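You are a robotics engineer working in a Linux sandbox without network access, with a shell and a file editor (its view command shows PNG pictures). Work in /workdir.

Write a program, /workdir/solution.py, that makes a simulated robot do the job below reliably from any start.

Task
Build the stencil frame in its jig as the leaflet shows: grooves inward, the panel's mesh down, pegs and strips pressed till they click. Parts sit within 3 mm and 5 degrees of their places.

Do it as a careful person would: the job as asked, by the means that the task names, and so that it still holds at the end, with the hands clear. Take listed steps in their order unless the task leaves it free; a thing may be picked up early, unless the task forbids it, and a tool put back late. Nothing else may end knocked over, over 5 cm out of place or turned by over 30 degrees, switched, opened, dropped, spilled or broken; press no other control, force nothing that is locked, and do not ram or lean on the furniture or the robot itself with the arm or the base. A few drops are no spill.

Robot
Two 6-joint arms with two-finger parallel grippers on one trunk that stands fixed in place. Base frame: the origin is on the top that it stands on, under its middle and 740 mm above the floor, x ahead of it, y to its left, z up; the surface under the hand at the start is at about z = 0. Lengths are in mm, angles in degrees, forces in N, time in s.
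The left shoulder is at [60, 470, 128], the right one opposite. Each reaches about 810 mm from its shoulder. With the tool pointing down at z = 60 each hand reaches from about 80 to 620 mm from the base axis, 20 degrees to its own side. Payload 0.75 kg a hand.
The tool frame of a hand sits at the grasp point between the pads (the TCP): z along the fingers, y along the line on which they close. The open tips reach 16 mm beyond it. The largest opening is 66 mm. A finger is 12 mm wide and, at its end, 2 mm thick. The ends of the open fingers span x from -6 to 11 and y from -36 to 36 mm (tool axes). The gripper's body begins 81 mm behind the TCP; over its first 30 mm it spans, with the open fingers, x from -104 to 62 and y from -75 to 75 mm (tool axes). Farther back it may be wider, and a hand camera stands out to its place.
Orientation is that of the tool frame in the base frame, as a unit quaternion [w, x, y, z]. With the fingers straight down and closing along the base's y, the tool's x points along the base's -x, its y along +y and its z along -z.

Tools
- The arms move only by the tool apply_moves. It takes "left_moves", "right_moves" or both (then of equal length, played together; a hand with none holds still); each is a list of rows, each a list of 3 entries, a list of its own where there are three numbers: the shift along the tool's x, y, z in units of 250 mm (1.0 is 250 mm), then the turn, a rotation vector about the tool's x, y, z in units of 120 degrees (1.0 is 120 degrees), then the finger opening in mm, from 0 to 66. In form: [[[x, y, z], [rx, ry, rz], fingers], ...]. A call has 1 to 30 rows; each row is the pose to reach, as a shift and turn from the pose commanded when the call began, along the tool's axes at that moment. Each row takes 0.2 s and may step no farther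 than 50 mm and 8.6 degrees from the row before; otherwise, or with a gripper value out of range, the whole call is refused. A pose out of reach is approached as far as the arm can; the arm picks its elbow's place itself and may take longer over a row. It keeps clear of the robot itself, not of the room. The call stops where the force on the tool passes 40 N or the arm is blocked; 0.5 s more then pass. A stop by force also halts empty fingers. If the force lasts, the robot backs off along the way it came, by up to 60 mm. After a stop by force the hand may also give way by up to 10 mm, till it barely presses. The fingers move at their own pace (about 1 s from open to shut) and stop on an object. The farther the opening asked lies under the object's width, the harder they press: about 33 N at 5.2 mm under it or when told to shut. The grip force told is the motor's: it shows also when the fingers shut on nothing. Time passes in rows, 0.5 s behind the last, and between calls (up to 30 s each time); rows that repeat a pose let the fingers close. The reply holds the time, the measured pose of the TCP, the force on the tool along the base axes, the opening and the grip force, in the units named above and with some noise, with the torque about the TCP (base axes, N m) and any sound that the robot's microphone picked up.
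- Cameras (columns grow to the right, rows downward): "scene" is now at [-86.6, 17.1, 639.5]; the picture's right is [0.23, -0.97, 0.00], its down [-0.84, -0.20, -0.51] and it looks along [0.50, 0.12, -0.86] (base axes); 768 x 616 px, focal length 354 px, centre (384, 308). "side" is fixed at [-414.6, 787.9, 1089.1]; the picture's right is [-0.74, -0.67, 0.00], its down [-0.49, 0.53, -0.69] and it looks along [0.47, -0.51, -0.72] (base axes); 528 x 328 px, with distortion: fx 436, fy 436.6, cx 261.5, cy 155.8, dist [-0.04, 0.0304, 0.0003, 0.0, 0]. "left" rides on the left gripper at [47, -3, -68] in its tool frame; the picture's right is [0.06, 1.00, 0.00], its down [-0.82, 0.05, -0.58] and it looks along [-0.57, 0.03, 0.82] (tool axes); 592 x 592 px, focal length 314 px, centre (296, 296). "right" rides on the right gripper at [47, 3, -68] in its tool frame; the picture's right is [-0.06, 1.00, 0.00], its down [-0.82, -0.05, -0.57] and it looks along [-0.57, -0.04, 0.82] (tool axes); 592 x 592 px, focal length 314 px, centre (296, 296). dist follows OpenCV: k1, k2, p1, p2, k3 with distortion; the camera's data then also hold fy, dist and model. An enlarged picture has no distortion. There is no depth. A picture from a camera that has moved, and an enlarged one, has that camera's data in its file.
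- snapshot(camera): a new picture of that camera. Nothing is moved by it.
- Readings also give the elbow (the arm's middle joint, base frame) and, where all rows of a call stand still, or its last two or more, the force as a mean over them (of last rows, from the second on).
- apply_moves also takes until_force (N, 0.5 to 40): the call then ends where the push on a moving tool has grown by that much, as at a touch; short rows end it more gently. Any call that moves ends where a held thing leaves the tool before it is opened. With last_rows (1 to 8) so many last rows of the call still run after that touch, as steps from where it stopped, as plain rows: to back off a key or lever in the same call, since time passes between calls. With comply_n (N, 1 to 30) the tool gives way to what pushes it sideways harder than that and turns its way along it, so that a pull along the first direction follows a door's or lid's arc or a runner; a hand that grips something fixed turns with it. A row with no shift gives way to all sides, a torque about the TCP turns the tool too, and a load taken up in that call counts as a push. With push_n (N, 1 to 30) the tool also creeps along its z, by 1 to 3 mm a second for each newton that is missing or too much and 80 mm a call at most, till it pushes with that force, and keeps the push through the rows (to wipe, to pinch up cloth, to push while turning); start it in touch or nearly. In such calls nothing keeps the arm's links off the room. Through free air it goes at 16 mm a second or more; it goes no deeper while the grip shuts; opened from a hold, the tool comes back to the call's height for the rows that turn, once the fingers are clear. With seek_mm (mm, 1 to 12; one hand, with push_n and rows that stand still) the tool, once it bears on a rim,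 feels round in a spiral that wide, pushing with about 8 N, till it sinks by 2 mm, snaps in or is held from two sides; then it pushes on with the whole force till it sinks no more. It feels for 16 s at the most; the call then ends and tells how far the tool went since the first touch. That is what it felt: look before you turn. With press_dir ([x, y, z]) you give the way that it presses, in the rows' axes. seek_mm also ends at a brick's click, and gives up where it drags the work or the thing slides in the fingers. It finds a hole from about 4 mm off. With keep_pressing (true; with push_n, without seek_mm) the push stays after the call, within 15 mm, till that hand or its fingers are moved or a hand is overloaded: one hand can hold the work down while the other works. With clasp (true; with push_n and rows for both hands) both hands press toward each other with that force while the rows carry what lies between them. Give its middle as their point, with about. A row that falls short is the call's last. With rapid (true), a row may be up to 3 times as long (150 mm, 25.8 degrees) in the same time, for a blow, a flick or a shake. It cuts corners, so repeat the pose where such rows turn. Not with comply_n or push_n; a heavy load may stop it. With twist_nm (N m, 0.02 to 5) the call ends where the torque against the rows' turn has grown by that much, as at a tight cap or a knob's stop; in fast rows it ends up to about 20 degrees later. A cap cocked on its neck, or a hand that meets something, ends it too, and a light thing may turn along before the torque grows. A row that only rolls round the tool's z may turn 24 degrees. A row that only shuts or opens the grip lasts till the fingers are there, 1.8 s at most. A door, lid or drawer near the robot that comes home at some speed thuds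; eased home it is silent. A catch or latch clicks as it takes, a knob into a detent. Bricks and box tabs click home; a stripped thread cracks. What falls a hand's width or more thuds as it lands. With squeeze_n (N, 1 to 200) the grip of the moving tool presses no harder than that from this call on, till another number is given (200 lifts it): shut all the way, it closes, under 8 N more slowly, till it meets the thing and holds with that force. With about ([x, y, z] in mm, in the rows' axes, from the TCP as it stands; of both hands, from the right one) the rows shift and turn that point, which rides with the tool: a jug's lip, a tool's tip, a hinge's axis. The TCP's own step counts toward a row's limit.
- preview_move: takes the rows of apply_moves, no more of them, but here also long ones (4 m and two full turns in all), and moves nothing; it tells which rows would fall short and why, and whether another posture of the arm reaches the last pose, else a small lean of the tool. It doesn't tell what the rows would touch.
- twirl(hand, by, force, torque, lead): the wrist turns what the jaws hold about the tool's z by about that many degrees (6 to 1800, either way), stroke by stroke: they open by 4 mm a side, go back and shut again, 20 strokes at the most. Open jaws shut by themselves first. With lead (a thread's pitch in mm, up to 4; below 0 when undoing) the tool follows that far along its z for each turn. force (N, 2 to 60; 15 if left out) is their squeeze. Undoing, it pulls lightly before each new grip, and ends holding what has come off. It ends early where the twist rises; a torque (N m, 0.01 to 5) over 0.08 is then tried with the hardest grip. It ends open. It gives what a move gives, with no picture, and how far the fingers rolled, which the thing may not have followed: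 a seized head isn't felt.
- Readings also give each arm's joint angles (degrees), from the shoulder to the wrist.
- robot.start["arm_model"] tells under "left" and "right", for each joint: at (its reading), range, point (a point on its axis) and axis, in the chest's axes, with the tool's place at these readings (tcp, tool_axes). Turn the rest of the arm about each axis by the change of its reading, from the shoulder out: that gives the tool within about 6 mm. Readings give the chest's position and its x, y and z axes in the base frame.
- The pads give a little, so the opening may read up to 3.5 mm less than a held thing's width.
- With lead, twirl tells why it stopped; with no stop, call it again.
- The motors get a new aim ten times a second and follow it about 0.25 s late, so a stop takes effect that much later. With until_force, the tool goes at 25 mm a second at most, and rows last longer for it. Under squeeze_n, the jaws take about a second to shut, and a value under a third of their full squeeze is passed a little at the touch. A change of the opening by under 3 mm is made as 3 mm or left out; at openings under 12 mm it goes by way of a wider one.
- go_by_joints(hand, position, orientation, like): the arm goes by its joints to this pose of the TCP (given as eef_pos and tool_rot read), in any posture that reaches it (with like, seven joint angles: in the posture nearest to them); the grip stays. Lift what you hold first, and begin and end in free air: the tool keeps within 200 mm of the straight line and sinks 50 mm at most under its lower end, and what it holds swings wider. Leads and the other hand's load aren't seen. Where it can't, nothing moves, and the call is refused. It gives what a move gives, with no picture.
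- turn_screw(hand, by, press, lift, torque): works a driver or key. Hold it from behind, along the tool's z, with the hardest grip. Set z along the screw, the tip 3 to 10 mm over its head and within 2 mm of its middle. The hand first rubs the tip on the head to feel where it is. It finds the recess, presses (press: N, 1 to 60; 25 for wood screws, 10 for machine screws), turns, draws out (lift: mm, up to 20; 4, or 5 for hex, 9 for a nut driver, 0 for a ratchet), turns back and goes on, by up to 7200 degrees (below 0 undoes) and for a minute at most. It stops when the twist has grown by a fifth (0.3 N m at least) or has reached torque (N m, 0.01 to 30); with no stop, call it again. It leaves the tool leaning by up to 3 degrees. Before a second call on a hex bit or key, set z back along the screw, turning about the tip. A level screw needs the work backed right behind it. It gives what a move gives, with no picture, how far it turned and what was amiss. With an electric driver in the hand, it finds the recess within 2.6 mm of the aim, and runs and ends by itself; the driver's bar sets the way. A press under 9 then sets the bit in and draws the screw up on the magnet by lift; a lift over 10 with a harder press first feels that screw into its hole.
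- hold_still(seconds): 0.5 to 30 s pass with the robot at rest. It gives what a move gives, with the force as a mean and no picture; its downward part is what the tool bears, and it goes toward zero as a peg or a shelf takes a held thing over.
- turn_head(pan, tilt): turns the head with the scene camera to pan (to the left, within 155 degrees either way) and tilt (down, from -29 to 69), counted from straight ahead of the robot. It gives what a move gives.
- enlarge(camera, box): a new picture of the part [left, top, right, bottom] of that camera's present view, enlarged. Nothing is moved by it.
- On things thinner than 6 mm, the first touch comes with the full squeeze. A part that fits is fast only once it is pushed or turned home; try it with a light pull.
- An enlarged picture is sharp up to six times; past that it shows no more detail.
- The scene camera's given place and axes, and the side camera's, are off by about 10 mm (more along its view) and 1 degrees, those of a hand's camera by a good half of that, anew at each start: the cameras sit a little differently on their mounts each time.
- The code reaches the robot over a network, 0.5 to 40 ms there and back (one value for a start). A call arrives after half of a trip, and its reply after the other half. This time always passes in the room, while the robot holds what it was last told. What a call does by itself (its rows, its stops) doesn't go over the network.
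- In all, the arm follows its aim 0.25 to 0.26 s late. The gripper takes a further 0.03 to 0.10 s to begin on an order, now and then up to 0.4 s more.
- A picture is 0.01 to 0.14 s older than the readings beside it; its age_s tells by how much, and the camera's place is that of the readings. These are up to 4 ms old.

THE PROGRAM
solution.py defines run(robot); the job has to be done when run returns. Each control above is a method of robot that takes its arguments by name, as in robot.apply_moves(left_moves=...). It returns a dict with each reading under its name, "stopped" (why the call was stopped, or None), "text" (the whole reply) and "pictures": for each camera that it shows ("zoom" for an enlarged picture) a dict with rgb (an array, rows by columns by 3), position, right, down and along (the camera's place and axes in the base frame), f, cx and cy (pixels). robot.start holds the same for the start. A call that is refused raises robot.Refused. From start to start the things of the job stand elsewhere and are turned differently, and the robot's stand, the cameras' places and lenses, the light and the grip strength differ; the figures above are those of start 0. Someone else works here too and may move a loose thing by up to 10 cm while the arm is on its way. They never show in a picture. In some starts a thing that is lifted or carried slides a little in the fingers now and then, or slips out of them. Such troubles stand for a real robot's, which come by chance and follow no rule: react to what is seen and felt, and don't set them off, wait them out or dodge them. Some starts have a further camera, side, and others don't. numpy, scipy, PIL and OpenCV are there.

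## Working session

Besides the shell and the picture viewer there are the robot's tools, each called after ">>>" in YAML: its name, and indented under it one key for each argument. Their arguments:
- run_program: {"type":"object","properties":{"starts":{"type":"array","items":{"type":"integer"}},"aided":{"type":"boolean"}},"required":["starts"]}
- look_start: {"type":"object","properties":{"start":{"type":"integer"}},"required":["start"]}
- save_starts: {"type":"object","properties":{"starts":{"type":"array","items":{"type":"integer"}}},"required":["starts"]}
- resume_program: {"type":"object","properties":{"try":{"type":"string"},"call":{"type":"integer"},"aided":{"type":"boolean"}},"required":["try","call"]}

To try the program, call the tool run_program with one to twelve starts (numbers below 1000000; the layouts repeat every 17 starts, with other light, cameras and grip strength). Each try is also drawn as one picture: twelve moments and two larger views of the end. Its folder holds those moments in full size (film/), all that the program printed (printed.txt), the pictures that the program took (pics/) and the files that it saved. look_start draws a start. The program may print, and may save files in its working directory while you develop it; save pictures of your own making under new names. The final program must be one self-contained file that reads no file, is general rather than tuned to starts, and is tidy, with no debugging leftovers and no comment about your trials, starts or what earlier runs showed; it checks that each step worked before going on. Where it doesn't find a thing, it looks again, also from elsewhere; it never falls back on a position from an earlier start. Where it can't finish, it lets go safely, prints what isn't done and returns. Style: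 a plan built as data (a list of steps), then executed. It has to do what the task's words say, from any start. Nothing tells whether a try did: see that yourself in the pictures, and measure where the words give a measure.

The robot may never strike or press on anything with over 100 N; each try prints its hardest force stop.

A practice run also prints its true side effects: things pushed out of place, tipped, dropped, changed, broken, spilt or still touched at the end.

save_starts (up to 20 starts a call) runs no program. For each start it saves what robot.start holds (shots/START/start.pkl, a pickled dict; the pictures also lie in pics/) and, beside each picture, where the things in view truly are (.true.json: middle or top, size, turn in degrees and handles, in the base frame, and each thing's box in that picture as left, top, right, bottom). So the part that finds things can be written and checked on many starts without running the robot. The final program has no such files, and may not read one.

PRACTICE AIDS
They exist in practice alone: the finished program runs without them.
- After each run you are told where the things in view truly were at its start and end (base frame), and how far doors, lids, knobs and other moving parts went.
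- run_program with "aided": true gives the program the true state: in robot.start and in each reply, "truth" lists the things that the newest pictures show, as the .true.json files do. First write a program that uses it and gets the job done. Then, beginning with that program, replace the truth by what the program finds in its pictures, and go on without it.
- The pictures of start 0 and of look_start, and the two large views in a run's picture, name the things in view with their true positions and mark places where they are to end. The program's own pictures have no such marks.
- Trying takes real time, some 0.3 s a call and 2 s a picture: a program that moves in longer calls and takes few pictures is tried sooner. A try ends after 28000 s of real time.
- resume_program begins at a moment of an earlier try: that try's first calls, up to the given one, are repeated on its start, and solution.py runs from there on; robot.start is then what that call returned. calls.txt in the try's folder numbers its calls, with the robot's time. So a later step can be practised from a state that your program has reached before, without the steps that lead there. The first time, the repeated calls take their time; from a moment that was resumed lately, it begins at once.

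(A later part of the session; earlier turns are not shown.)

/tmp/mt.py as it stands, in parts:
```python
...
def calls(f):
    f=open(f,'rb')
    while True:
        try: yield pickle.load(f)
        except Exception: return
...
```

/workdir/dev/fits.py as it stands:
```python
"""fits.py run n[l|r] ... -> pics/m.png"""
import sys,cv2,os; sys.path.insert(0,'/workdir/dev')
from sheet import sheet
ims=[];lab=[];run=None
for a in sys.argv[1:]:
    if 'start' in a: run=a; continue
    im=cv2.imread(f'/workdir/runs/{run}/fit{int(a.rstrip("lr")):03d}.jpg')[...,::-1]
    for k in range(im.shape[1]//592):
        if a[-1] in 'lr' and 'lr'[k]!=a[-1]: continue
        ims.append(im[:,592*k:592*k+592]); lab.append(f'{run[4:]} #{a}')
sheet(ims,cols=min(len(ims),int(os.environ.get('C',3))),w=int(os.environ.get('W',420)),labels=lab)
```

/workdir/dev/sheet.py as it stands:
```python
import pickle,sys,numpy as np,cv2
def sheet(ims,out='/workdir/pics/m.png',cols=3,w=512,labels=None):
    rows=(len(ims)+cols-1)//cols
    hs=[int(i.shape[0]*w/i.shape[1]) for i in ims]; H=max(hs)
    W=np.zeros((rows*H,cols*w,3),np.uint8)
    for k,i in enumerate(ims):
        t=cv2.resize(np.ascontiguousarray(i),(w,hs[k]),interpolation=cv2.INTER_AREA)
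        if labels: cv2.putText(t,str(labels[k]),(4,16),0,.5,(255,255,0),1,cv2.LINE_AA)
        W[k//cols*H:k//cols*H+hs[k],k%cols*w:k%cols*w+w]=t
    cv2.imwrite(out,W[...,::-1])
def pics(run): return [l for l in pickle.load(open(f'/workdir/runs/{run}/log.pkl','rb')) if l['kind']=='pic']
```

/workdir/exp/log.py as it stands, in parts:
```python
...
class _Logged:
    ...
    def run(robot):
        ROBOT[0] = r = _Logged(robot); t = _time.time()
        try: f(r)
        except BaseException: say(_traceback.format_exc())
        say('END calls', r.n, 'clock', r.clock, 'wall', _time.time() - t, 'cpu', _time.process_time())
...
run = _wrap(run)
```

```bash
cd /workdir && for s in 119 134; do awk '/STEP seat peg 4/{f=1} f' runs/024_start$s/out.txt | grep -E 'CHAOS|around|pick|lying' | sed 's/  */ /g; s/cost.*//; s/lying peg \[.*\]/L/; s/around \[ */a[/; s/ 10\. *\]/]/; s/\.[0-9]* / /g' | tr '\n' ';' | cut -c1-2500; echo; done; grep CHAOS runs/024_start119/out.txt; cat src/i_find.py
```

```text
 a[83 70.41] 0; a[81 230.4] 0; a[266 71.98] 1; pick peg [234 -11 25.52] tilt 167 ; L 0 #86@703;TROUBLE seat peg 4 a peg is no longer where it was 703 [('fit_part', 2541), ('pick_up', 2321), ('watch_lying', 2205)]; a[268 -88.01] 0; a[266 71.98] 0; a[84 -89.59] 1; pick peg [233 -54 21.65] tilt 108 ; L 0 #87@725;TROUBLE seat peg 4 a peg is no longer where it was 725 [('fit_part', 2541), ('pick_up', 2321), ('watch_lying', 2205)]; a[268 -88.01] 0; a[266 71.98] 1; pick peg [232 -11 21.57] tilt 105 ; L 0 #88@745;TROUBLE seat peg 4 a peg is no longer where it was 745 [('fit_part', 2541), ('pick_up', 2321), ('watch_lying', 2205)]; a[268 -88.01] 0; a[266 71.98] 0; a[84 -89.59] 0; a[83 70.41] 0; a[451 -86.44] 0; a[449 73.56] 0; a[269 -248.01] 0; a[265 231.98] 0; a[86 -249.58] 0; a[81 230.4] 1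; pick peg [ 37 102 44.93] tilt 113 ; L 0 #89@782;TROUBLE seat peg 4 a peg is no longer where it was 782 [('fit_part', 2541), ('pick_up', 2321), ('watch_lying', 2205)]; a[83 70.41] 0; a[81 230.4] 0; a[-100 68.83] 0; a[-101 228.82] 0; a[84 -89.59] 0; a[266 71.98] 0; a[-98 -91.16] 1; pick peg [ 82 -45 32 ] tilt 88 ; L 0 #90@815;TROUBLE seat peg 4 a peg is no longer where it was 815 [('fit_part', 2541), ('pick_up', 2321), ('watch_lying', 2205)]; a[84 -89.59] 1; pick peg [ 3 -44 33.89] tilt 97 ; L 0 #91@832;TROUBLE seat peg 4 a peg is no longer where it was 832 [('fit_part', 2541), ('pick_up', 2321), ('watch_lying', 2205)]; a[84 -89.59] 0; a[-98 -91.16] 0; a[83 70.41] 0; a[-100 68.83] 0; a[86 -249.58] 0; a[-97 -251.16] 0; a[268 -88.01] 0; a[81 230.4] 1; pick peg [ 750 -223 9 ] tilt 90 ; L 0 #92@873;TROUBLE seat peg 4 a peg is no longer where it was 873 [('fit_part', 2541), ('pick_up', 2321), ('watch_lying', 2205)]; a[636 -244.85] 0; a[634 -84.86] 0; a[452 -246.43] 0; a[633 75.14] 0; a[451 -86.44] 0; a[449 73.56] 0; a[631 235.13] 1; pick peg [753 194 8.94] tilt 80 ; L 0 #93@903;TROUBLE seat peg 4 a peg is no longer where it was 903 [('fit_part', 2541), ('pick_up', 2321), ('watch_lying', 2205)]; a[631 235.13] 1; pick peg [751 210 16.26] tilt 165 ; L 0 #94@921;TROUBLE seat peg 4 a peg is no longer where it was 921 [('fit_part', 2541), ('pick_up', 2321), ('watch_lying', 2205)]; a[631 235.13] 0; a[633 75.14] 0; a[448 233.55] 0; a[634 -84.86] 0; a[449 73.56] 0; a[451 -86.44] 0; a[636 -244.85] 0; a[265 231.98] 0; a[266 71.98] 0; a[452 -246.43] 0; a[268 -88.01] 0; a[269 -248.01] 1; pick peg [146 -4 31.36] tilt 93 ; L 0 #95@960;TROUBLE seat peg 4 a peg is no longer where it was 960 [('fit_par

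 pick peg [279 180 8.65] tilt 90 ; L 0 #38@353;CHAOS peg [176 138 145.56] 359; pick peg [158 117 18.19] tilt 90 ; L 0 #40@372;TROUBLE seat peg 4 a peg is no longer where it was 372 [('fit_part', 2541), ('pick_up', 2321), ('watch_lying', 2205)]; pick peg [158 117 18.23] tilt 91 ; L 0 #41@383;TROUBLE seat peg 4 a peg is no longer where it was 383 [('fit_part', 2541), ('pick_up', 2321), ('watch_lying', 2205)]; a[239 62.41] 0; a[56 60.96] 0; a[238 222.41] 0; a[55 220.95] 0; a[241 -97.58] 0; a[57 -99.04] 0; a[423 63.87] 1; pick peg [374 -63 24.74] tilt 117 ; L 0 #42@413;TROUBLE seat peg 4 a peg is no longer where it was 413 [('fit_part', 2541), ('pick_up', 2321), ('watch_lying', 2205)]; a[424 -96.12] 0; a[423 63.87] 0; a[241 -97.58] 0; a[239 62.41] 0; a[425 -256.12] 0; a[242 -257.58] 0; a[421 223.87] 0; a[238 222.41] 0; a[57 -99.04] 0; a[56 60.96] 0; a[58 -259.03] 0; a[55 220.95] 0; a[-125 -100.5] 0; a[-126 59.5] 1; pick peg [84 8 40.32] tilt 70 ; L 0 #43@458;TROUBLE seat peg 4 a peg is no longer where it was 458 [('fit_part', 2541), ('pick_up', 2321), ('watch_lying', 2205)]; a[56 60.96] 0; a[57 -99.04] 0; a[239 62.41] 0; a[241 -97.58] 0; a[55 220.95] 0; a[-126 59.5] 0; a[-125 -100.5] 0; a[238 222.41] 0; a[58 -259.03] 0; a[-128 219.49] 0; a[242 -257.58] 0; a[-124 -260.49] 0; a[423 63.87] 0; a[424 -96.12] 0; a[-310 58.04] 1; pick peg [-147 23 31 ] tilt 64 ; L 0 #44@511; pick peg [-141 13 31.02] tilt 95 ; L 0 #45@513; pick peg [-148 -7 35.08] tilt 113 ; L 0 #46@515;TROUBLE seat peg 4 a peg is no longer where it was 515 [('fit_part', 2541), ('pick_up', 2321), ('watch_lying', 2205)]; a[-126 59.5] 0; a[-125 -100.5] 0; a[-310 58.04] 0; a[-128 219.49] 0; a[-308 -101.96] 0; a[56 60.96] 0; a[57 -99.04] 0; a[-311 218.03] 1; lying panel [-0 1 -0 -0 0 0.03] 0 #47@549;

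CHAOS peg [ 161.53 -255.2    98.49] 510
CHAOS peg [304.16  -6.9   76.04] 610
CHAOS peg [120.49  81.44  83.45] 632
# ---------------------------------------------------------------- finding the parts

KIT = {'long bar': 2, 'short bar': 2, 'peg': 4, 'panel': 1, 'strip': 6}
RESTING = {'long bar': [rot_x(a) for a in (0, 90, 180, 270)],       # the ways in which a part can lie
           'short bar': [rot_x(a) for a in (0, 90, 180, 270)],
           'panel': [np.eye(3)],
           'strip': [rot_x(a) for a in (0, 40, -40, 90, -90, 180)],
           'peg': [rot_y(a) for a in (92, 73, 106, 0, 180)]}
SURE = {'long bar': 0.5, 'short bar': 0.5, 'panel': 0.4, 'strip': 0.3, 'peg': 0.25}     # least score of a true find
SMALL = ('peg', 'strip')
BARS = ('long bar', 'short bar')
ORDER = list(KIT)
MADE_BY = {'long bar': (), 'short bar': ('long bar',), 'peg': ('short bar',), 'panel': BARS, 'strip': BARS}     # what makes its place


class Part:
    """A part of the kit, and how well it was seen."""

    def __init__(self, kind, at, score=0.0, edges=0):
        self.kind, self.shape, self.pose = kind, SHAPES[kind], at
        self.score, self.edges = score, edges
        self.place = None       # the number of its place in the frame, once it is in it
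        self.home = False       # whether it has clicked
        self.tries = 0          # how often it was seated or pressed in vain

    @property
    def body(self):
        return self.shape, self.pose

    def overlaps(self, other):
        skin = self.shape.skin(5)
        if self.kind in SMALL and other.kind not in SMALL:      # the stem may stick in a bar
            skin = skin[skin[:, 2] > 4]
        inside = other.shape.distance(carry(inverse(other.pose) @ self.pose, skin)) < 1
        return inside.mean() > 0.3 or norm(self.pose[:3, 3] - other.pose[:3, 3]) < 9

    def touches(self, other, margin):
        return any(a.shape.distance(carry(inverse(a.pose) @ b.pose, b.shape.skin(5))).min() < margin
                   for a, b in ((self, other), (other, self)))


def off_place(shape, at, place):
    """How far a shape's corners are at the most from those at a place: sideways and above them."""
    steps = carry(at, shape.box) - carry(place, shape.box)
    return norm(steps[:, :2], axis=1).max(), steps[:, 2].max()


def around(point, bodies, reach):
    return [(shape, at) for shape, at in bodies if shape.distance(carry(inverse(at), [point]))[0] < reach]


def fit_pose(shape, guess, views, bodies, reach, sigma=(10, 10, 10, 8, 8, 15), ground=None):
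    """The pose of a shape that fits the views best, and its traces. With a ground, it is brought to rest on that."""
    near = around(guess[:3, 3], bodies, shape.radius + 40)
    backs = [inverse(view.camera) for view in views]
    hiding = [[(s, back @ at, 0.5) for s, at in near] + view.hiding for view, back in zip(views, backs)]
    way = unit(guess[:3, 3] - views[-1].camera[:3, 3])

    def fitted(start, span, slack):
        x, _, traces = solve(lambda x: [(v, shape, b @ nudged(start, x), h) for v, b, h in zip(views, backs, hiding)],
                             sigma, span, prior=lambda x: np.array([x[:3] @ way / slack]))
        return nudged(start, x), traces

    if ground is None:
        return fitted(guess, reach, math.inf)
    at, traces = fitted(ground.dropped(shape, guess, way, 22 if shape.radius < 50 else 45), reach, 2.0)
    landed = ground.dropped(shape, at, way, 15)
    return fitted(landed, 1.0, 1.0) if norm(landed - at) > 0.8 else (at, traces)


class Patch:
    """The evidence for a small part in a window of a view, less what other things explain or may hide."""

    def __init__(self, view, kind, point, radius, bodies):
        self.view, self.shape = view, SHAPES[kind]
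        middle, half = view.pixels(point), radius * view.f / norm(point - view.camera[:3, 3]) * 1.3
        self.low, self.size = (middle - half).astype(int), np.array([int(2 * half)] * 2)
        move = np.c_[np.eye(2), -self.low]
        self.map = cv2.warpAffine(view.evidence(self.shape.colour), move, tuple(self.size.tolist()), flags=cv2.INTER_NEAREST)
        for shape, at in around(point, bodies, radius + 40) + [(s, view.camera @ seen) for s, seen, _ in view.hiding]:
            alike = outline_mask(view, shape.looking_like(self.shape.colour), at, self.low, self.size)
            self.map[cv2.dilate(alike.astype(np.uint8), disc(5)) > 0] = 0
            self.map[outline_mask(view, shape.solids, at, self.low, self.size) & (self.map < 0)] *= 0.3

    def agreement(self, at):
        """From 0 to 1, how well the part's outline at a pose agrees with the evidence."""
        own = outline_mask(self.view, self.shape.solids, at, self.low, self.size)
        ring = cv2.dilate(own.astype(np.uint8), np.ones((self.size[0] // 12 | 1,) * 2, np.uint8)) > own
        wrong = np.maximum(-self.map[own], 0).sum() + np.maximum(self.map[ring], 0).sum()
        right = np.maximum(self.map[own], 0).sum()
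        return (right + 10) / (right + wrong + 10)

    def best_place(self, at):
        """The evidence under the outline where it fits best, and the part's pose there."""
        own = outline_mask(self.view, self.shape.solids, at, self.low, self.size).astype(np.uint8)
        x, y, w, h = cv2.boundingRect(own)
        if w * h == 0:
            return 0, at
        _, value, _, corner = cv2.minMaxLoc(cv2.matchTemplate(self.map, np.float32(own[y:y + h, x:x + w]), cv2.TM_CCORR))
        return value, pose(at[:3, :3], self.view.on_level(self.view.pixels(at[:3, 3]) + corner - (x, y), at[2, 3]))


def oddness(kind, at):
    """Degrees from the nearest way in which the part could lie on a level top."""
    if kind == 'peg':
        return min(abs(angle_between(at[2, :3], UP) - angle_between(lie[2], UP)) for lie in RESTING[kind])
    return min(angle_between(at[2, :3], lie[2]) for lie in RESTING[kind])


def rated(kind, guess, views, bodies, reach, ground=None, **how):
    """The part that fits the views best near a guess, with a score from 0 to 1."""
    at, traces = fit_pose(SHAPES[kind], guess, views, bodies, reach, ground=ground, **how)
    counts = [t.count for t in traces]
    score = support(traces, 0.4) * min(1, sum(counts) / 35)
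    if kind in SMALL and sum(counts):
        patches = [Patch(view, kind, at[:3, 3], SHAPES[kind].radius, bodies) for view, n in zip(views, counts) if n]
        score *= np.average([p.agreement(at) for p in patches], weights=[n for n in counts if n])
    return Part(kind, at, score, sum(t.expected for t in traces))


def or_freely(seen, guess, views, bodies, reach, ground):
    """A part as it was fitted on the ground, unless it fits far better off it: it may stick in a hole or lie on another."""
    freely = rated(seen.kind, guess, views, bodies, reach) if seen.score < 0.7 else seen
    better = freely.score > seen.score + 0.12 and ground.grown(-18).clearance(carry(freely.pose, freely.shape.corners)) > -4
    return freely if better else seen


def long_axis(points):
    """Middle, direction in degrees, length and width of the narrowest box round some points on a level."""
    middle, (a, b), angle = cv2.minAreaRect(points[:, :2].astype(np.float32))
    return np.r_[middle, points[0, 2]], angle + (0 if a > b else 90), max(a, b), min(a, b)


def outline_guesses(view, kind, point, bodies):
    """For each way of lying, the poses near a point at which a small part's outline covers its colour best."""
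    shape = SHAPES[kind]
    patch = Patch(view, kind, point, 1.6 * shape.radius, bodies)
    guesses, yaws = [], range(0, 360, 15) if kind == 'peg' else range(0, 180, 6)
    for lie in RESTING[kind]:
        tried = [patch.best_place(pose(rot_z(yaw) @ lie, point)) for yaw in (yaws if kind != 'peg' or abs(lie[2, 2]) < 0.9 else [0])]
        tried.sort(key=lambda t: -t[0])
        if kind == 'strip':
            yaw = math.degrees(math.atan2(tried[0][1][1, 0], tried[0][1][0, 0]))
            yaws = yaw + np.arange(-9, 10, 3)
        guesses += [tried[0]] + [t for t in tried if kind == 'peg' and t[1][:3, 2] @ tried[0][1][:3, 2] < 0.8][:1]
    most = max(value for value, _ in guesses)
    return [at for value, at in guesses if value > max(0.5 * most, 15 * view.scale ** 2)]


def small_guesses(view, kind, free, bodies, ground):
    mask = ((view.evidence(SHAPES[kind].colour) > 0.5) & free).astype(np.uint8)
    mask = cv2.morphologyEx(mask, cv2.MORPH_CLOSE, disc(4 * view.scale))
    for patch in blobs(mask, SHAPES[kind].radius ** 2 / 10 * view.scale ** 2):
        points = ground.under(view, patch, 9)
        if np.ptp(points, axis=0).max() < 6 * SHAPES[kind].radius and on_table(points.mean(0)) and np.ptp(points, axis=0)[:2].min() > 4:
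            yield outline_guesses(view, kind, points.mean(0), bodies)


def with_tilts(view, kind, guesses, ground):
    """Level guesses for a large part, and the same tilted where the ground under them is uneven."""
    out = list(guesses)
    for guess in guesses:
        way, at = unit(guess[:3, 3] - view.camera[:3, 3]), guess
        for _ in range(2):
            at = ground.tipped(SHAPES[kind], ground.dropped(SHAPES[kind], at, way, 45))
        if norm(gap(at, guess)[3:]) > 2:
            out.append(at)
    return out


def panel_guesses(view, kind, free, bodies, ground):
    mask = cv2.morphologyEx(((view.evidence('pink') > 0) & free).astype(np.uint8), cv2.MORPH_CLOSE, disc(4 * view.scale))
    for patch in blobs(mask, 5000 * view.scale ** 2):
        middle, yaw, _, _ = long_axis(ground.under(view, patch[::5], 18))
        yield with_tilts(view, kind, [pose(rot_z(yaw), middle) @ pose(at=(x, y, -8)) for x in (-6, 0, 6) for y in (-6, 0, 6)], ground)


def slot_guesses(view, kind, free, bodies, ground):
    """Bars that lie with their slots up."""
    red = view.image[..., 0]
    mask = (red < 0.75 * cv2.morphologyEx(red, cv2.MORPH_CLOSE, disc(10 * view.scale))) & (view.evidence('wood') > 0) & free
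    for patch in blobs(mask, 120 * view.scale ** 2):
        middle, yaw, length, width = long_axis(ground.under(view, patch, 18))
        if 50 < length < 72 and width < 11:
            yield with_tilts(view, kind, [pose(rot_z(yaw + flip), middle) @ pose(at=(x, -SLOT_Y, -10))
                                          for flip in (0, 180) for x in ((-45, 45) if kind == 'long bar' else (0,))], ground)


def rolled(at):
    """A bar's pose with each of its sides up, and either way round."""
    return [at @ pose(rot_z(flip) @ lie) for flip in (0, 180) for lie in RESTING['long bar']]


def stick_guesses(view, kind, free, bodies, ground):
    """Bars that lie anyhow: narrow stretches of wood, of which at least one end is the bar's."""
    wood = cv2.morphologyEx(((view.evidence('wood') > 0) & free).astype(np.uint8), cv2.MORPH_CLOSE, disc(3 * view.scale))
    wood = cv2.morphologyEx(wood, cv2.MORPH_TOPHAT, np.ones((int(60 * view.scale),) * 2, np.uint8))
    for patch in blobs(cv2.morphologyEx(wood, cv2.MORPH_OPEN, disc(6 * view.scale)), 900 * view.scale ** 2):
        middle, yaw, length, width = long_axis(ground.under(view, patch[::3], 12))
        spare = SHAPES[kind].high[0] + 4 - length / 2
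        if length > 55 and width < 60 and spare > -20 and on_table(middle):
            shifts = (spare, -spare) if spare > 4 else (0,)
            yield with_tilts(view, kind, [at for x in shifts for at in rolled(pose(rot_z(yaw), middle) @ pose(at=(x, 0, 0)))], ground)


GUESSES = {'long bar': (slot_guesses, stick_guesses), 'short bar': (slot_guesses, stick_guesses),
           'panel': (panel_guesses,), 'strip': (small_guesses,), 'peg': (small_guesses,)}


def on_table(point):
    return abs(point[0]) < 760 and -335 < point[1] < 375


def best_of(kind, guesses, views, bodies, ground, witness=None):
    """The best fit that any of some guesses leads to. Fits that could lie so come first, and those that another view bears out."""
    def merit(part):
        foot = carry(part.pose, (0, 0, part.shape.low[2] + 3))
        on_tip = kind == 'peg' and part.pose[2, 2] > 0.7 and not around(foot, bodies, 1)
        borne_out = rated(kind, part.pose, [witness], bodies, 1.5, sigma=[1.2] * 3 + [3] * 3).score if witness else 0
        return part.score * part.edges ** 0.3 * (1 - 0.3 * ramp(oddness(kind, part.pose), 4, 20)) * (1 - 0.5 * on_tip) * (1 + 2 * borne_out)

    return max((rated(kind, guess, views, bodies, 2.5 if kind in SMALL else 6, ground) for guess in guesses), key=merit, default=Part(kind, ORIGIN))


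def search(view, kinds, known, ground, scenery, credible):
    """The credible parts of some kinds that a view shows besides the known ones."""
    found = []

    def lacking(kind):
        return sum(p.kind == kind for p in known + found) < KIT[kind]

    for way in (0, -1):
        for _ in range(3):
            bodies, before, fits = scenery + [p.body for p in known + found], len(found), []
            for kind in (k for k in kinds if lacking(k) and (way == 0 or len(GUESSES[k]) > 1)):
                taken = [outline_mask(view, shape.looking_like(SHAPES[kind].colour), at, 0, view.size) for shape, at in bodies]
                free = cv2.erode(np.uint8(~np.any(taken, axis=0)), disc(4 * view.scale)) > 0
                fits += [best_of(kind, guesses, [view], bodies, ground) for guesses in GUESSES[kind][way](view, kind, free, bodies, ground)]
            for part in sorted(fits, key=lambda p: -p.score):
                if credible(part) and lacking(part.kind) and not any(part.overlaps(p) for p in known + found):
                    found.append(part)
            if len(found) == before:
                break
    return found
```

```bash
cd /workdir && grep -E "#4[01]@" runs/024_start134/out.txt; C=2 W=592 python3 dev/fits.py 024_start134 40 41; python3 - <<'E'
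import pickle
f=open('/workdir/runs/024_start134/calls.pkl','rb'); i=0
while True:
    try: n,k,r=pickle.load(f)
    except Exception: break
    if i in (372,383): print([t for t in r.get('truth',[]) if 'peg' in t['name']])
    i+=1
E
```

```text
    lying peg [-0.65 -0.06  2.54 13.8  -6.59  5.9 ] 0.23 #40@372
    lying peg [ 0.46  0.11  2.61 13.08 -6.84 -1.81] 0.21 #41@383
[{'name': 'corner peg', 'centre': [454.0, -233.0, 40.0], 'size': [18.0, 18.0, 30.0], 'yaw': -113.0, 'tilt': 2, 'foot_top_z': [25.0, 56.0]}, {'name': 'corner peg', 'centre': [483.0, -276.0, 24.0], 'size': [18.0, 18.0, 30.0], 'yaw': 109.0, 'tilt': 180, 'foot_top_z': [9.0, 39.0]}, {'name': 'corner peg', 'centre': [287.0, -6.0, 41.0], 'size': [18.0, 18.0, 30.0], 'yaw': 105.0, 'tilt': 0, 'foot_top_z': [26.0, 56.0]}, {'name': 'corner peg', 'centre': [454.0, -7.0, 41.0], 'size': [18.0, 18.0, 30.0], 'yaw': -9.0, 'tilt': 0, 'foot_top_z': [26.0, 56.0]}]
[{'name': 'corner peg', 'centre': [454.0, -233.0, 40.0], 'size': [18.0, 18.0, 30.0], 'yaw': -113.0, 'tilt': 2, 'foot_top_z': [25.0, 56.0]}, {'name': 'corner peg', 'centre': [483.0, -276.0, 24.0], 'size': [18.0, 18.0, 30.0], 'yaw': 109.0, 'tilt': 180, 'foot_top_z': [9.0, 39.0]}, {'name': 'corner peg', 'centre': [287.0, -6.0, 41.0], 'size': [18.0, 18.0, 30.0], 'yaw': 105.0, 'tilt': 0, 'foot_top_z': [26.0, 56.0]}, {'name': 'corner peg', 'centre': [454.0, -7.0, 41.0], 'size': [18.0, 18.0, 30.0], 'yaw': -9.0, 'tilt': 0, 'foot_top_z': [26.0, 56.0]}]
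```

View /workdir/pics/m.png

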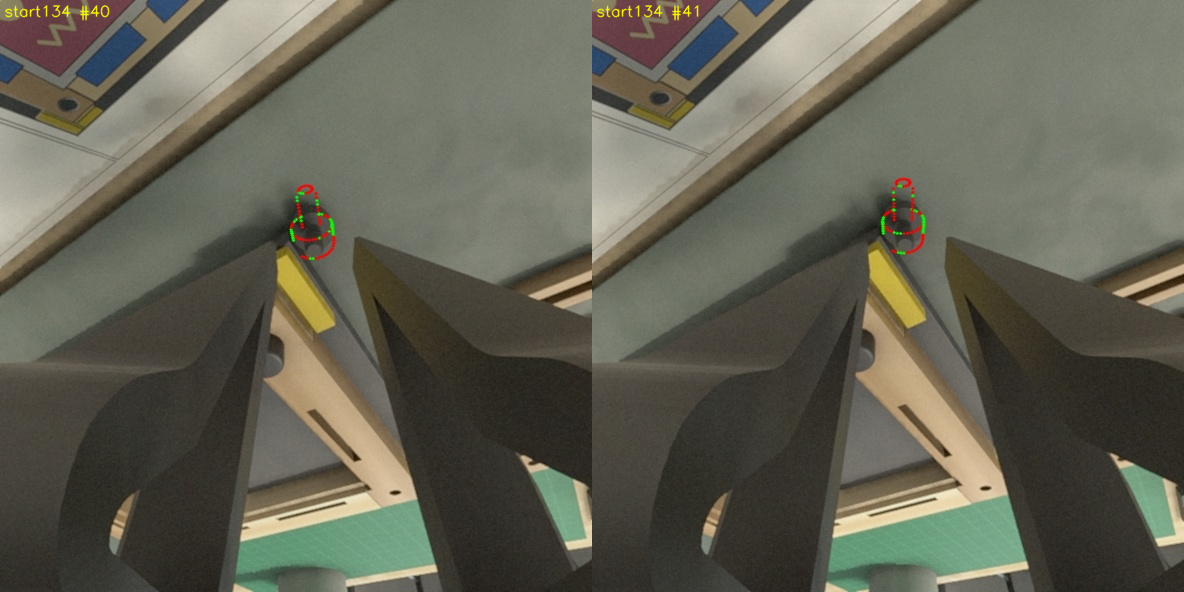

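```bash
cd /workdir && cat > dev/truthlog.py <<'E'
"""truthlog.py RUN WORD a b: changes of the true places in an aided run."""
import pickle,sys
f=open(f'/workdir/runs/{sys.argv[1]}/calls.pkl','rb'); i=0; seen=set()
while True:
    try: n,k,r=pickle.load(f)
    except Exception: break
    if isinstance(r,dict):
        if int(sys.argv[3])<=i<=int(sys.argv[4]):
            now=[(t['name'].split()[0],*[round(x,1) for x in t['centre']],t['yaw'],t['tilt']) for t in r.get('truth') or [] if any(w in t['name'] for w in sys.argv[2].split(',')) and abs(t['centre'][0]-370)<100 and t['centre'][2]>20]
            new=[x for x in now if x not in seen]
            if new: print(i,n[:5],*new)
            if now: seen=set(now)
        i+=1
E
python3 dev/truthlog.py 024_start119 bar,jig 155 183; f(){ awk '/STEP seat long bar 1/{f=1} /STEP seat peg 1/{f=0} f' runs/024_start$1/out.txt | grep -E '^STEP|TROUBLE|CHAOS|bars|enter|level|  lay|seated' | sed 's/  */ /g; s/\[(.fit_part.*//' | cut -c1-90; }; f 132 | head -24;  python3 dev/truthlog.py 024_start132 bar,jig 100 135; C=2 W=700 python3 dev/fits.py 024_start119 18r 21r
```

```text
155 apply ('long', 453.0, 80.0, 33.0, 90.0, 0) ('long', 287.0, 80.0, 33.0, -90.0, 0) ('frame', 370.0, 80.0, 21.0, -90.0, 0)
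169 apply ('short', 395.0, -57.0, 69.0, -13.0, 0)
170 apply ('short', 371.0, -34.0, 66.0, 0.0, 0)
171 apply ('short', 370.0, -33.0, 49.0, 0.0, 0)
175 apply ('short', 371.0, -35.0, 47.0, 0.0, 0)
176 apply ('short', 371.0, -35.0, 39.0, 0.0, 3)
177 apply ('long', 453.0, 81.0, 33.0, 90.0, 0) ('long', 287.0, 81.0, 33.0, -90.0, 0) ('short', 371.0, -34.0, 39.0, 0.0, 3)
180 apply ('short', 371.0, -34.0, 50.0, 0.0, 3)
STEP seat long bar 1 53 326.0
 bars []
 enter -3.51 [-0.21 0.3 5.49 -0.13 -0.12 0.27] [-0.2 0.28]
 level 3.97
 lay 0.87 [-0.27 0.09 -0.36 -0.31 0.12 -0.07] 1.3
 seated 0.83 -0.16 [-0.45 0.52 -0.19 0.07 0. 0.06]
STEP seat long bar 2 81 377.9
 bars [1.2]
 enter -4.65 [-0.68 -0.5 4.35 -0.43 0.16 0.01] [-0.71 -0.6 ]
 level 1.38
 lay 0.82 [ 0.1 -0.12 -0.5 -0.21 -0.36 -0.13] 1.3
 seated 0.77 0.69 [-0.38 -0.24 0.16 1.08 -0.09 -0.09]
STEP seat short bar 1 106 424.6
 bars [0.6, 4.2]
TROUBLE seat short bar 1 a long bar has been pushed out of its place 126 
STEP seat long bar 2 143 501.4
 bars [0.8]
 enter -4.75 [-0.23 -1.35 4.25 -0.84 0.01 -0.08] [-0.23 -1.48]
 level 0.57
 lay 0.89 [-0.18 0.27 0.89 -0.31 -0.09 0.11] 1.3
 seated 0.86 -0.08 [ 0.17 0.2 -0.29 0.37 0.04 0.25]
STEP seat short bar 1 170 544.7
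 bars [0.5, 0.7]
 enter -7.14 [-0.14 -0.12 2.86 -0.68 0.36 0.01] [-0.19 -0.24]
100 snaps ('long', 286.0, 181.0, 35.0, -90.0, 1) ('long', 454.0, 181.0, 33.0, 90.0, 0) ('frame', 370.0, 180.0, 21.0, -90.0, 0)
102 apply ('long', 286.0, 181.0, 33.0, -90.0, 1)
103 apply ('long', 286.0, 181.0, 33.0, -90.0, 0)
118 apply ('short', 448.0, -114.0, 51.0, -91.0, 0)
120 apply ('short', 395.0, 12.0, 79.0, -20.0, 11)
121 apply ('short', 368.0, 68.0, 67.0, 0.0, 0)
122 apply ('short', 370.0, 68.0, 48.0, 0.0, 0)
130 apply ('short', 431.0, 309.0, 145.0, -53.0, 41) ('frame', 370.0, 180.0, 21.0, -90.0, 0)
131 apply ('short', 338.0, 468.0, 95.0, -118.0, 0)
132 apply ('short', 336.0, 466.0, 57.0, -118.0, 0)
133 apply ('short', 337.0, 466.0, 21.0, -118.0, 0)
```

View /workdir/pics/m.png

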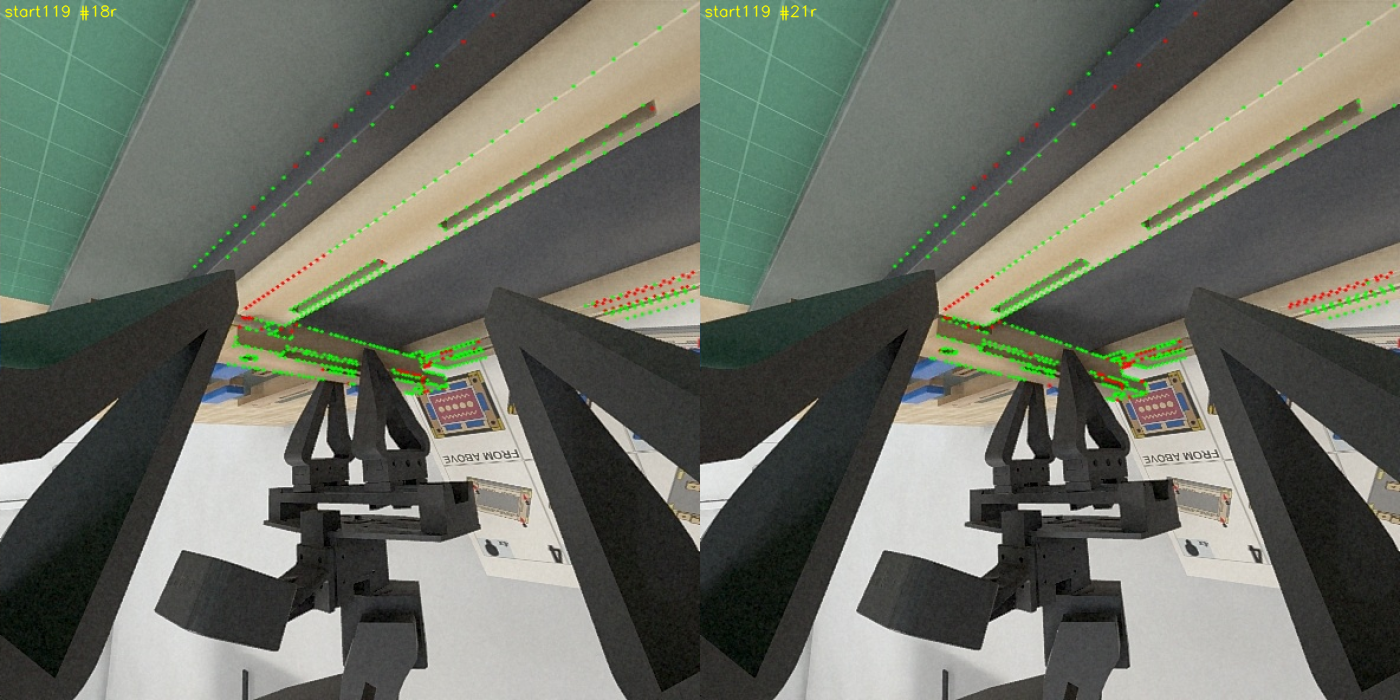

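```bash
cd /workdir && grep -B3 "bars \[0.6, 4.2\]" runs/024_start132/out.txt | cut -c1-170; n=$(grep -B1 "bars \[0.6, 4.2\]" runs/024_start132/out.txt | head -1 | sed 's/.*#//; s/@.*//'); python3 - $n <<'E'
import cv2,numpy as np,sys
a=cv2.imread('/workdir/runs/024_start119/fit021.jpg'); b=cv2.imread('/workdir/runs/024_start132/fit%03d.jpg'%int(sys.argv[1]))
cv2.imwrite('/workdir/pics/m.png',np.vstack([np.hstack([a[:,:592],cv2.resize(a[150:410,592+332:],(592,592),interpolation=cv2.INTER_CUBIC)]),b]))
E
sed -n 60,240p src/d_fit.py
```

```text
  plan left 3.63 1.63 0 [('left', 33.4, 30)]
    helper 216.8
    fit [-0.17  0.04  0.13  0.02  0.04 -0.08] [(220, 0.78), (152, 0.83)] cam 0.28 rest 404 0.59 #13@126
    bars [0.6, 4.2]
def outline_mask(view, solids, at, low, size):
    """The pixels that some solids cover in a window of a view."""
    mask = np.zeros(size[::-1], np.uint8)
    seen = inverse(view.camera) @ at
    for solid in solids:
        local = carry(seen, solid.corners)
        if local[:, 2].max() > 5:
            pixels = np.clip(view.project(local) - low, -8000, 8000)
            cv2.fillConvexPoly(mask, cv2.convexHull((pixels * 8).round().astype(np.int32)), 1, shift=3)
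    return mask > 0


def disc(width):
    side = max(int(width) | 1, 3)
    return cv2.getStructuringElement(cv2.MORPH_ELLIPSE, (side, side))


def ramp(value, low, high):
    return np.clip((value - low) / (high - low), 0, 1)


def likeness(colour, rgb):
    """How well pixels match a material, from 0 to 1."""
    r, g, b = np.moveaxis(rgb, -1, 0) + 6.0
    if colour == 'blue':
        return ramp(b / r, 1.15, 1.6) * ramp(b / g, 1.02, 1.25)
    if colour == 'yellow':
        return ramp(g / b, 1.7, 2.4) * ramp(g / r, 0.68, 0.76)
    if colour == 'wood':
        return np.maximum(ramp(r / b, 1.08, 1.25) * ramp(r / g, 1.0, 1.06) * ramp(g / b, 0.95, 1.05), ramp(r, 225, 245))
    if colour == 'pink':
        return ramp(r / g, 1.5, 1.8) * ramp(b / g, 0.95, 1.15)
    if colour in ('black', 'dark'):
        return ramp(g, 200, 150) * ramp(np.hypot(r / g - 1, b / g - 1) - 0.13 * ramp(g, 85, 55), 0.32, 0.2)
    return np.ones_like(r)


def greyness(image, scale):
    """Evidence of the pegs' grey. Their sides mirror what they lie on, so a dark board colour tells nothing."""
    r, g, b = cv2.split(cv2.GaussianBlur(image, (0, 0), 1.0) + 2)
    u, v = r / g, b / g
    tinge, off_board = cv2.magnitude(u - 1, v - 1), cv2.magnitude(u - BOARD_COLOUR[0], v - BOARD_COLOUR[2])
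    board = g[::4, ::4][off_board[::4, ::4] < 0.03]
    level = float(np.median(board)) if len(board) > 300 else 95.0
    grey = ramp(off_board, 0.055, 0.09) * ramp(tinge, 0.22, 0.15) * ramp(g, 170, 130)
    lit = ramp(g / level, 0.5, 0.72)
    other = np.maximum(ramp(tinge + 0.16 * lit, 0.38, 0.46), ramp(off_board, 0.07, 0.04) * lit)
    return cv2.morphologyEx(grey, cv2.MORPH_OPEN, disc(min(2.5 * scale, 7))) - np.maximum(other, ramp(g, 150, 190))


class Trace:
    """The edges that a shape should show in a view, and the picture's edges near each of them."""

    def __init__(self, view, shape, seen, others, reach, most=220):
        self.view = view
        edges, eye = shape.edges, inverse(seen)[:3, 3]
        tangent, air, fill, bevel, side = edges[:, 3:6], edges[:, 6:9], edges[:, 9], edges[:, 10], edges[:, 11]
        sight = eye - edges[:, :3]
        across = np.cross(tangent, unit(sight))
        foreshort = norm(across, axis=1)
        across = unit(across)
        toward = np.cross(across, tangent)
        facing = (toward * air).sum(1)
        across *= np.where(side != 0, side, np.where((across * air).sum(1) < 0, -1, 1))[:, None]
        contour = np.abs(facing) < fill
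        lean = np.clip(bevel / np.maximum(norm(sight, axis=1) * foreshort, 1e-6), 0, 0.9)[:, None]
        crest = np.where(contour[:, None], across * np.sqrt(1 - lean ** 2) + toward * lean, air)
        point = edges[:, :3] + bevel[:, None] * crest
        local = carry(seen, point)
        pixel = view.project(local)
        ok = (contour | ((facing > fill) & (bevel * view.f < 4 * local[:, 2]))) & (foreshort > 0.3) & (local[:, 2] > 15)
        index = np.flatnonzero(ok & ((pixel > 4) & (pixel < view.size - 5)).all(1))
        each = max(len(index) / (2 * most), 1)
        index = index[np.linspace(0, len(index) - 1, min(len(index), 2 * most)).astype(int)]
        index = index[~shape.hides(point[index], eye, -0.3 - 0.2 * min(bevel.max(), 1.5))]
        for other, other_seen, margin in others:
            back = inverse(other_seen)
            there = carry(back, local[index])
            ray = unit(there - back[:3, 3])
            if len(index) and norm(np.cross(ray, other.centre - back[:3, 3]), axis=1).min() < other.radius + margin:
                index = index[~other.hides(there, back[:3, 3], margin)]
        self.expected = len(index) * each
        index = index[np.linspace(0, len(index) - 1, min(len(index), most)).astype(int)]
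        self.index, self.point, self.contour = index, point[index], contour[index]
        self.count, self.trust = len(index), np.where(contour | (bevel == 0), 1, 0.3)[index]
        if self.count:
            pixel = pixel[index]
            along = unit(view.project(carry(seen, self.point + 0.1 * tangent[index])) - pixel)
            normal = np.c_[along[:, 1], -along[:, 0]]
            outward = view.project(carry(seen, self.point + 0.1 * across[index])) - pixel
            self.normal = normal * np.sign((normal * outward).sum(1))[:, None]
            self.pixel, self.scale = pixel, view.f / norm(local[index], axis=1)
            self._search(shape.colour, along, reach)

    def _search(self, colour, along, reach):
        """Up to three edges of the picture across each sample, with their merits."""
        span = max(reach * np.median(self.scale), 3.5)
        pitch = max(1.0, span / 22)
        half = int(span / pitch) + 4
        steps = np.arange(-half, half + 1) * pitch
        grid = self.pixel[:, None] + self.normal[:, None] * steps[:, None]
        line = sum(self.view.sample(grid + along[:, None] * s) for s in (-2, 0, 2)) / 3
        slope = norm(line[:, 2:] - line[:, :-2], axis=2)
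        like = likeness(colour, line)
        before, here, after = slope[:, 1:-3], slope[:, 2:-2], slope[:, 3:-1]
        inner, outer = np.maximum(like[:, :-6], like[:, 1:-5]), np.minimum(like[:, 6:], like[:, 5:-1])
        contrast = here / (line[:, 3:-3].mean(2) + 25)
        merit = contrast ** 2 / (contrast ** 2 + 0.06 ** 2) * (0.7 + 0.3 * ramp(contrast, 0, 0.5))
        merit *= 0.03 + np.where(self.contour[:, None], inner, np.maximum(inner, outer))
        if colour in ('blue', 'yellow'):
            merit *= np.where(self.contour[:, None], 1 - 0.6 * outer, 1)
        merit *= (here >= before) & (here > after)
        best = np.argsort(-merit, axis=1)[:, :3]
        rows = np.arange(self.count)[:, None]
        fine = 0.5 * (before - after) / np.minimum(before - 2 * here + after, -1e-6)
        self.offset = steps[3:-3][best] + np.clip(fine[rows, best], -0.5, 0.5) * pitch
        self.merit = merit[rows, best]

    def moved(self, seen):
        """How far, in pixels, each sample moves across its edge if the shape is seen so."""
        return ((self.view.project(carry(seen, self.point)) - self.pixel) * self.normal).sum(1)

    def match(self, moved, spread):
        """Residual, weight and support of each sample for a tolerance in mm."""
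        sigma = np.maximum(spread * self.scale, 0.6)[:, None]
        miss = self.offset - moved[:, None]
        belief = self.merit * np.exp(-0.5 * (miss / sigma) ** 2)
        total = belief.sum(1)
        return (belief * miss).sum(1) / (total + 1e-9), self.trust * total / (total + 0.15) / sigma[:, 0] ** 2, belief.max(1)


def solve(layout, sigma, reach, finest=0.2, start=None, prior=None):
    """Finds the parameters for which the edges of some shapes lie on those of the pictures.

    layout(x) lists (view, shape, pose of the shape in the camera, others that may hide it);
    sigma is how far each parameter is expected from 0; prior(x) gives further residuals.
    Returns the parameters, their covariance and each entry's share of edges found.
    """
    sigma = np.asarray(sigma, float)
    x = np.zeros(len(sigma)) if start is None else np.array(start, float)
    probes = np.diag(np.minimum(sigma, 0.05))
    spread, normal = max(reach / 2, finest), np.diag(sigma ** -2.0)
    while True:
        traces = [Trace(*entry, reach=2.5 * spread) for entry in layout(x)]
        live = [i for i, t in enumerate(traces) if t.count]
        if not live:
            return x, np.diag(sigma ** 2), traces
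        tried = [layout(x + d) for d in probes]
        slopes = [np.array([traces[i].moved(t[i][2]) for t in tried]).T / probes.diagonal() for i in live]
        if prior is not None:
            rest = prior(x)
            bend = np.array([prior(x + d) - rest for d in probes]).T / probes.diagonal()
        step = np.zeros(len(x))
        for _ in range(5):
            normal, pull = np.diag(sigma ** -2.0), -(x + step) / sigma ** 2
            if prior is not None:
                normal, pull = normal + bend.T @ bend, pull - bend.T @ (rest + bend @ step)
            for i, slope in zip(live, slopes):
                miss, weight, _ = traces[i].match(slope @ step, spread)
                weight = weight * max(0.5, min(spread, 4.0))
                normal, pull = normal + slope.T @ (slope * weight[:, None]), pull + slope.T @ (weight * miss)
            step += np.linalg.solve(normal, pull)
        x = x + step
        if spread <= finest:
            break
        spread = max(spread * 0.6, finest)
    traces = [Trace(*entry, reach=1.5) for entry in layout(x)]
    return x, np.linalg.inv(normal), traces


def support(traces, spread=0.4):
    """The share of the expected edges that the pictures show."""
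    found = [t.match(np.zeros(t.count), spread)[2] for t in traces if t.count]
    return float(np.concatenate(found).mean()) if found else 0.0
```

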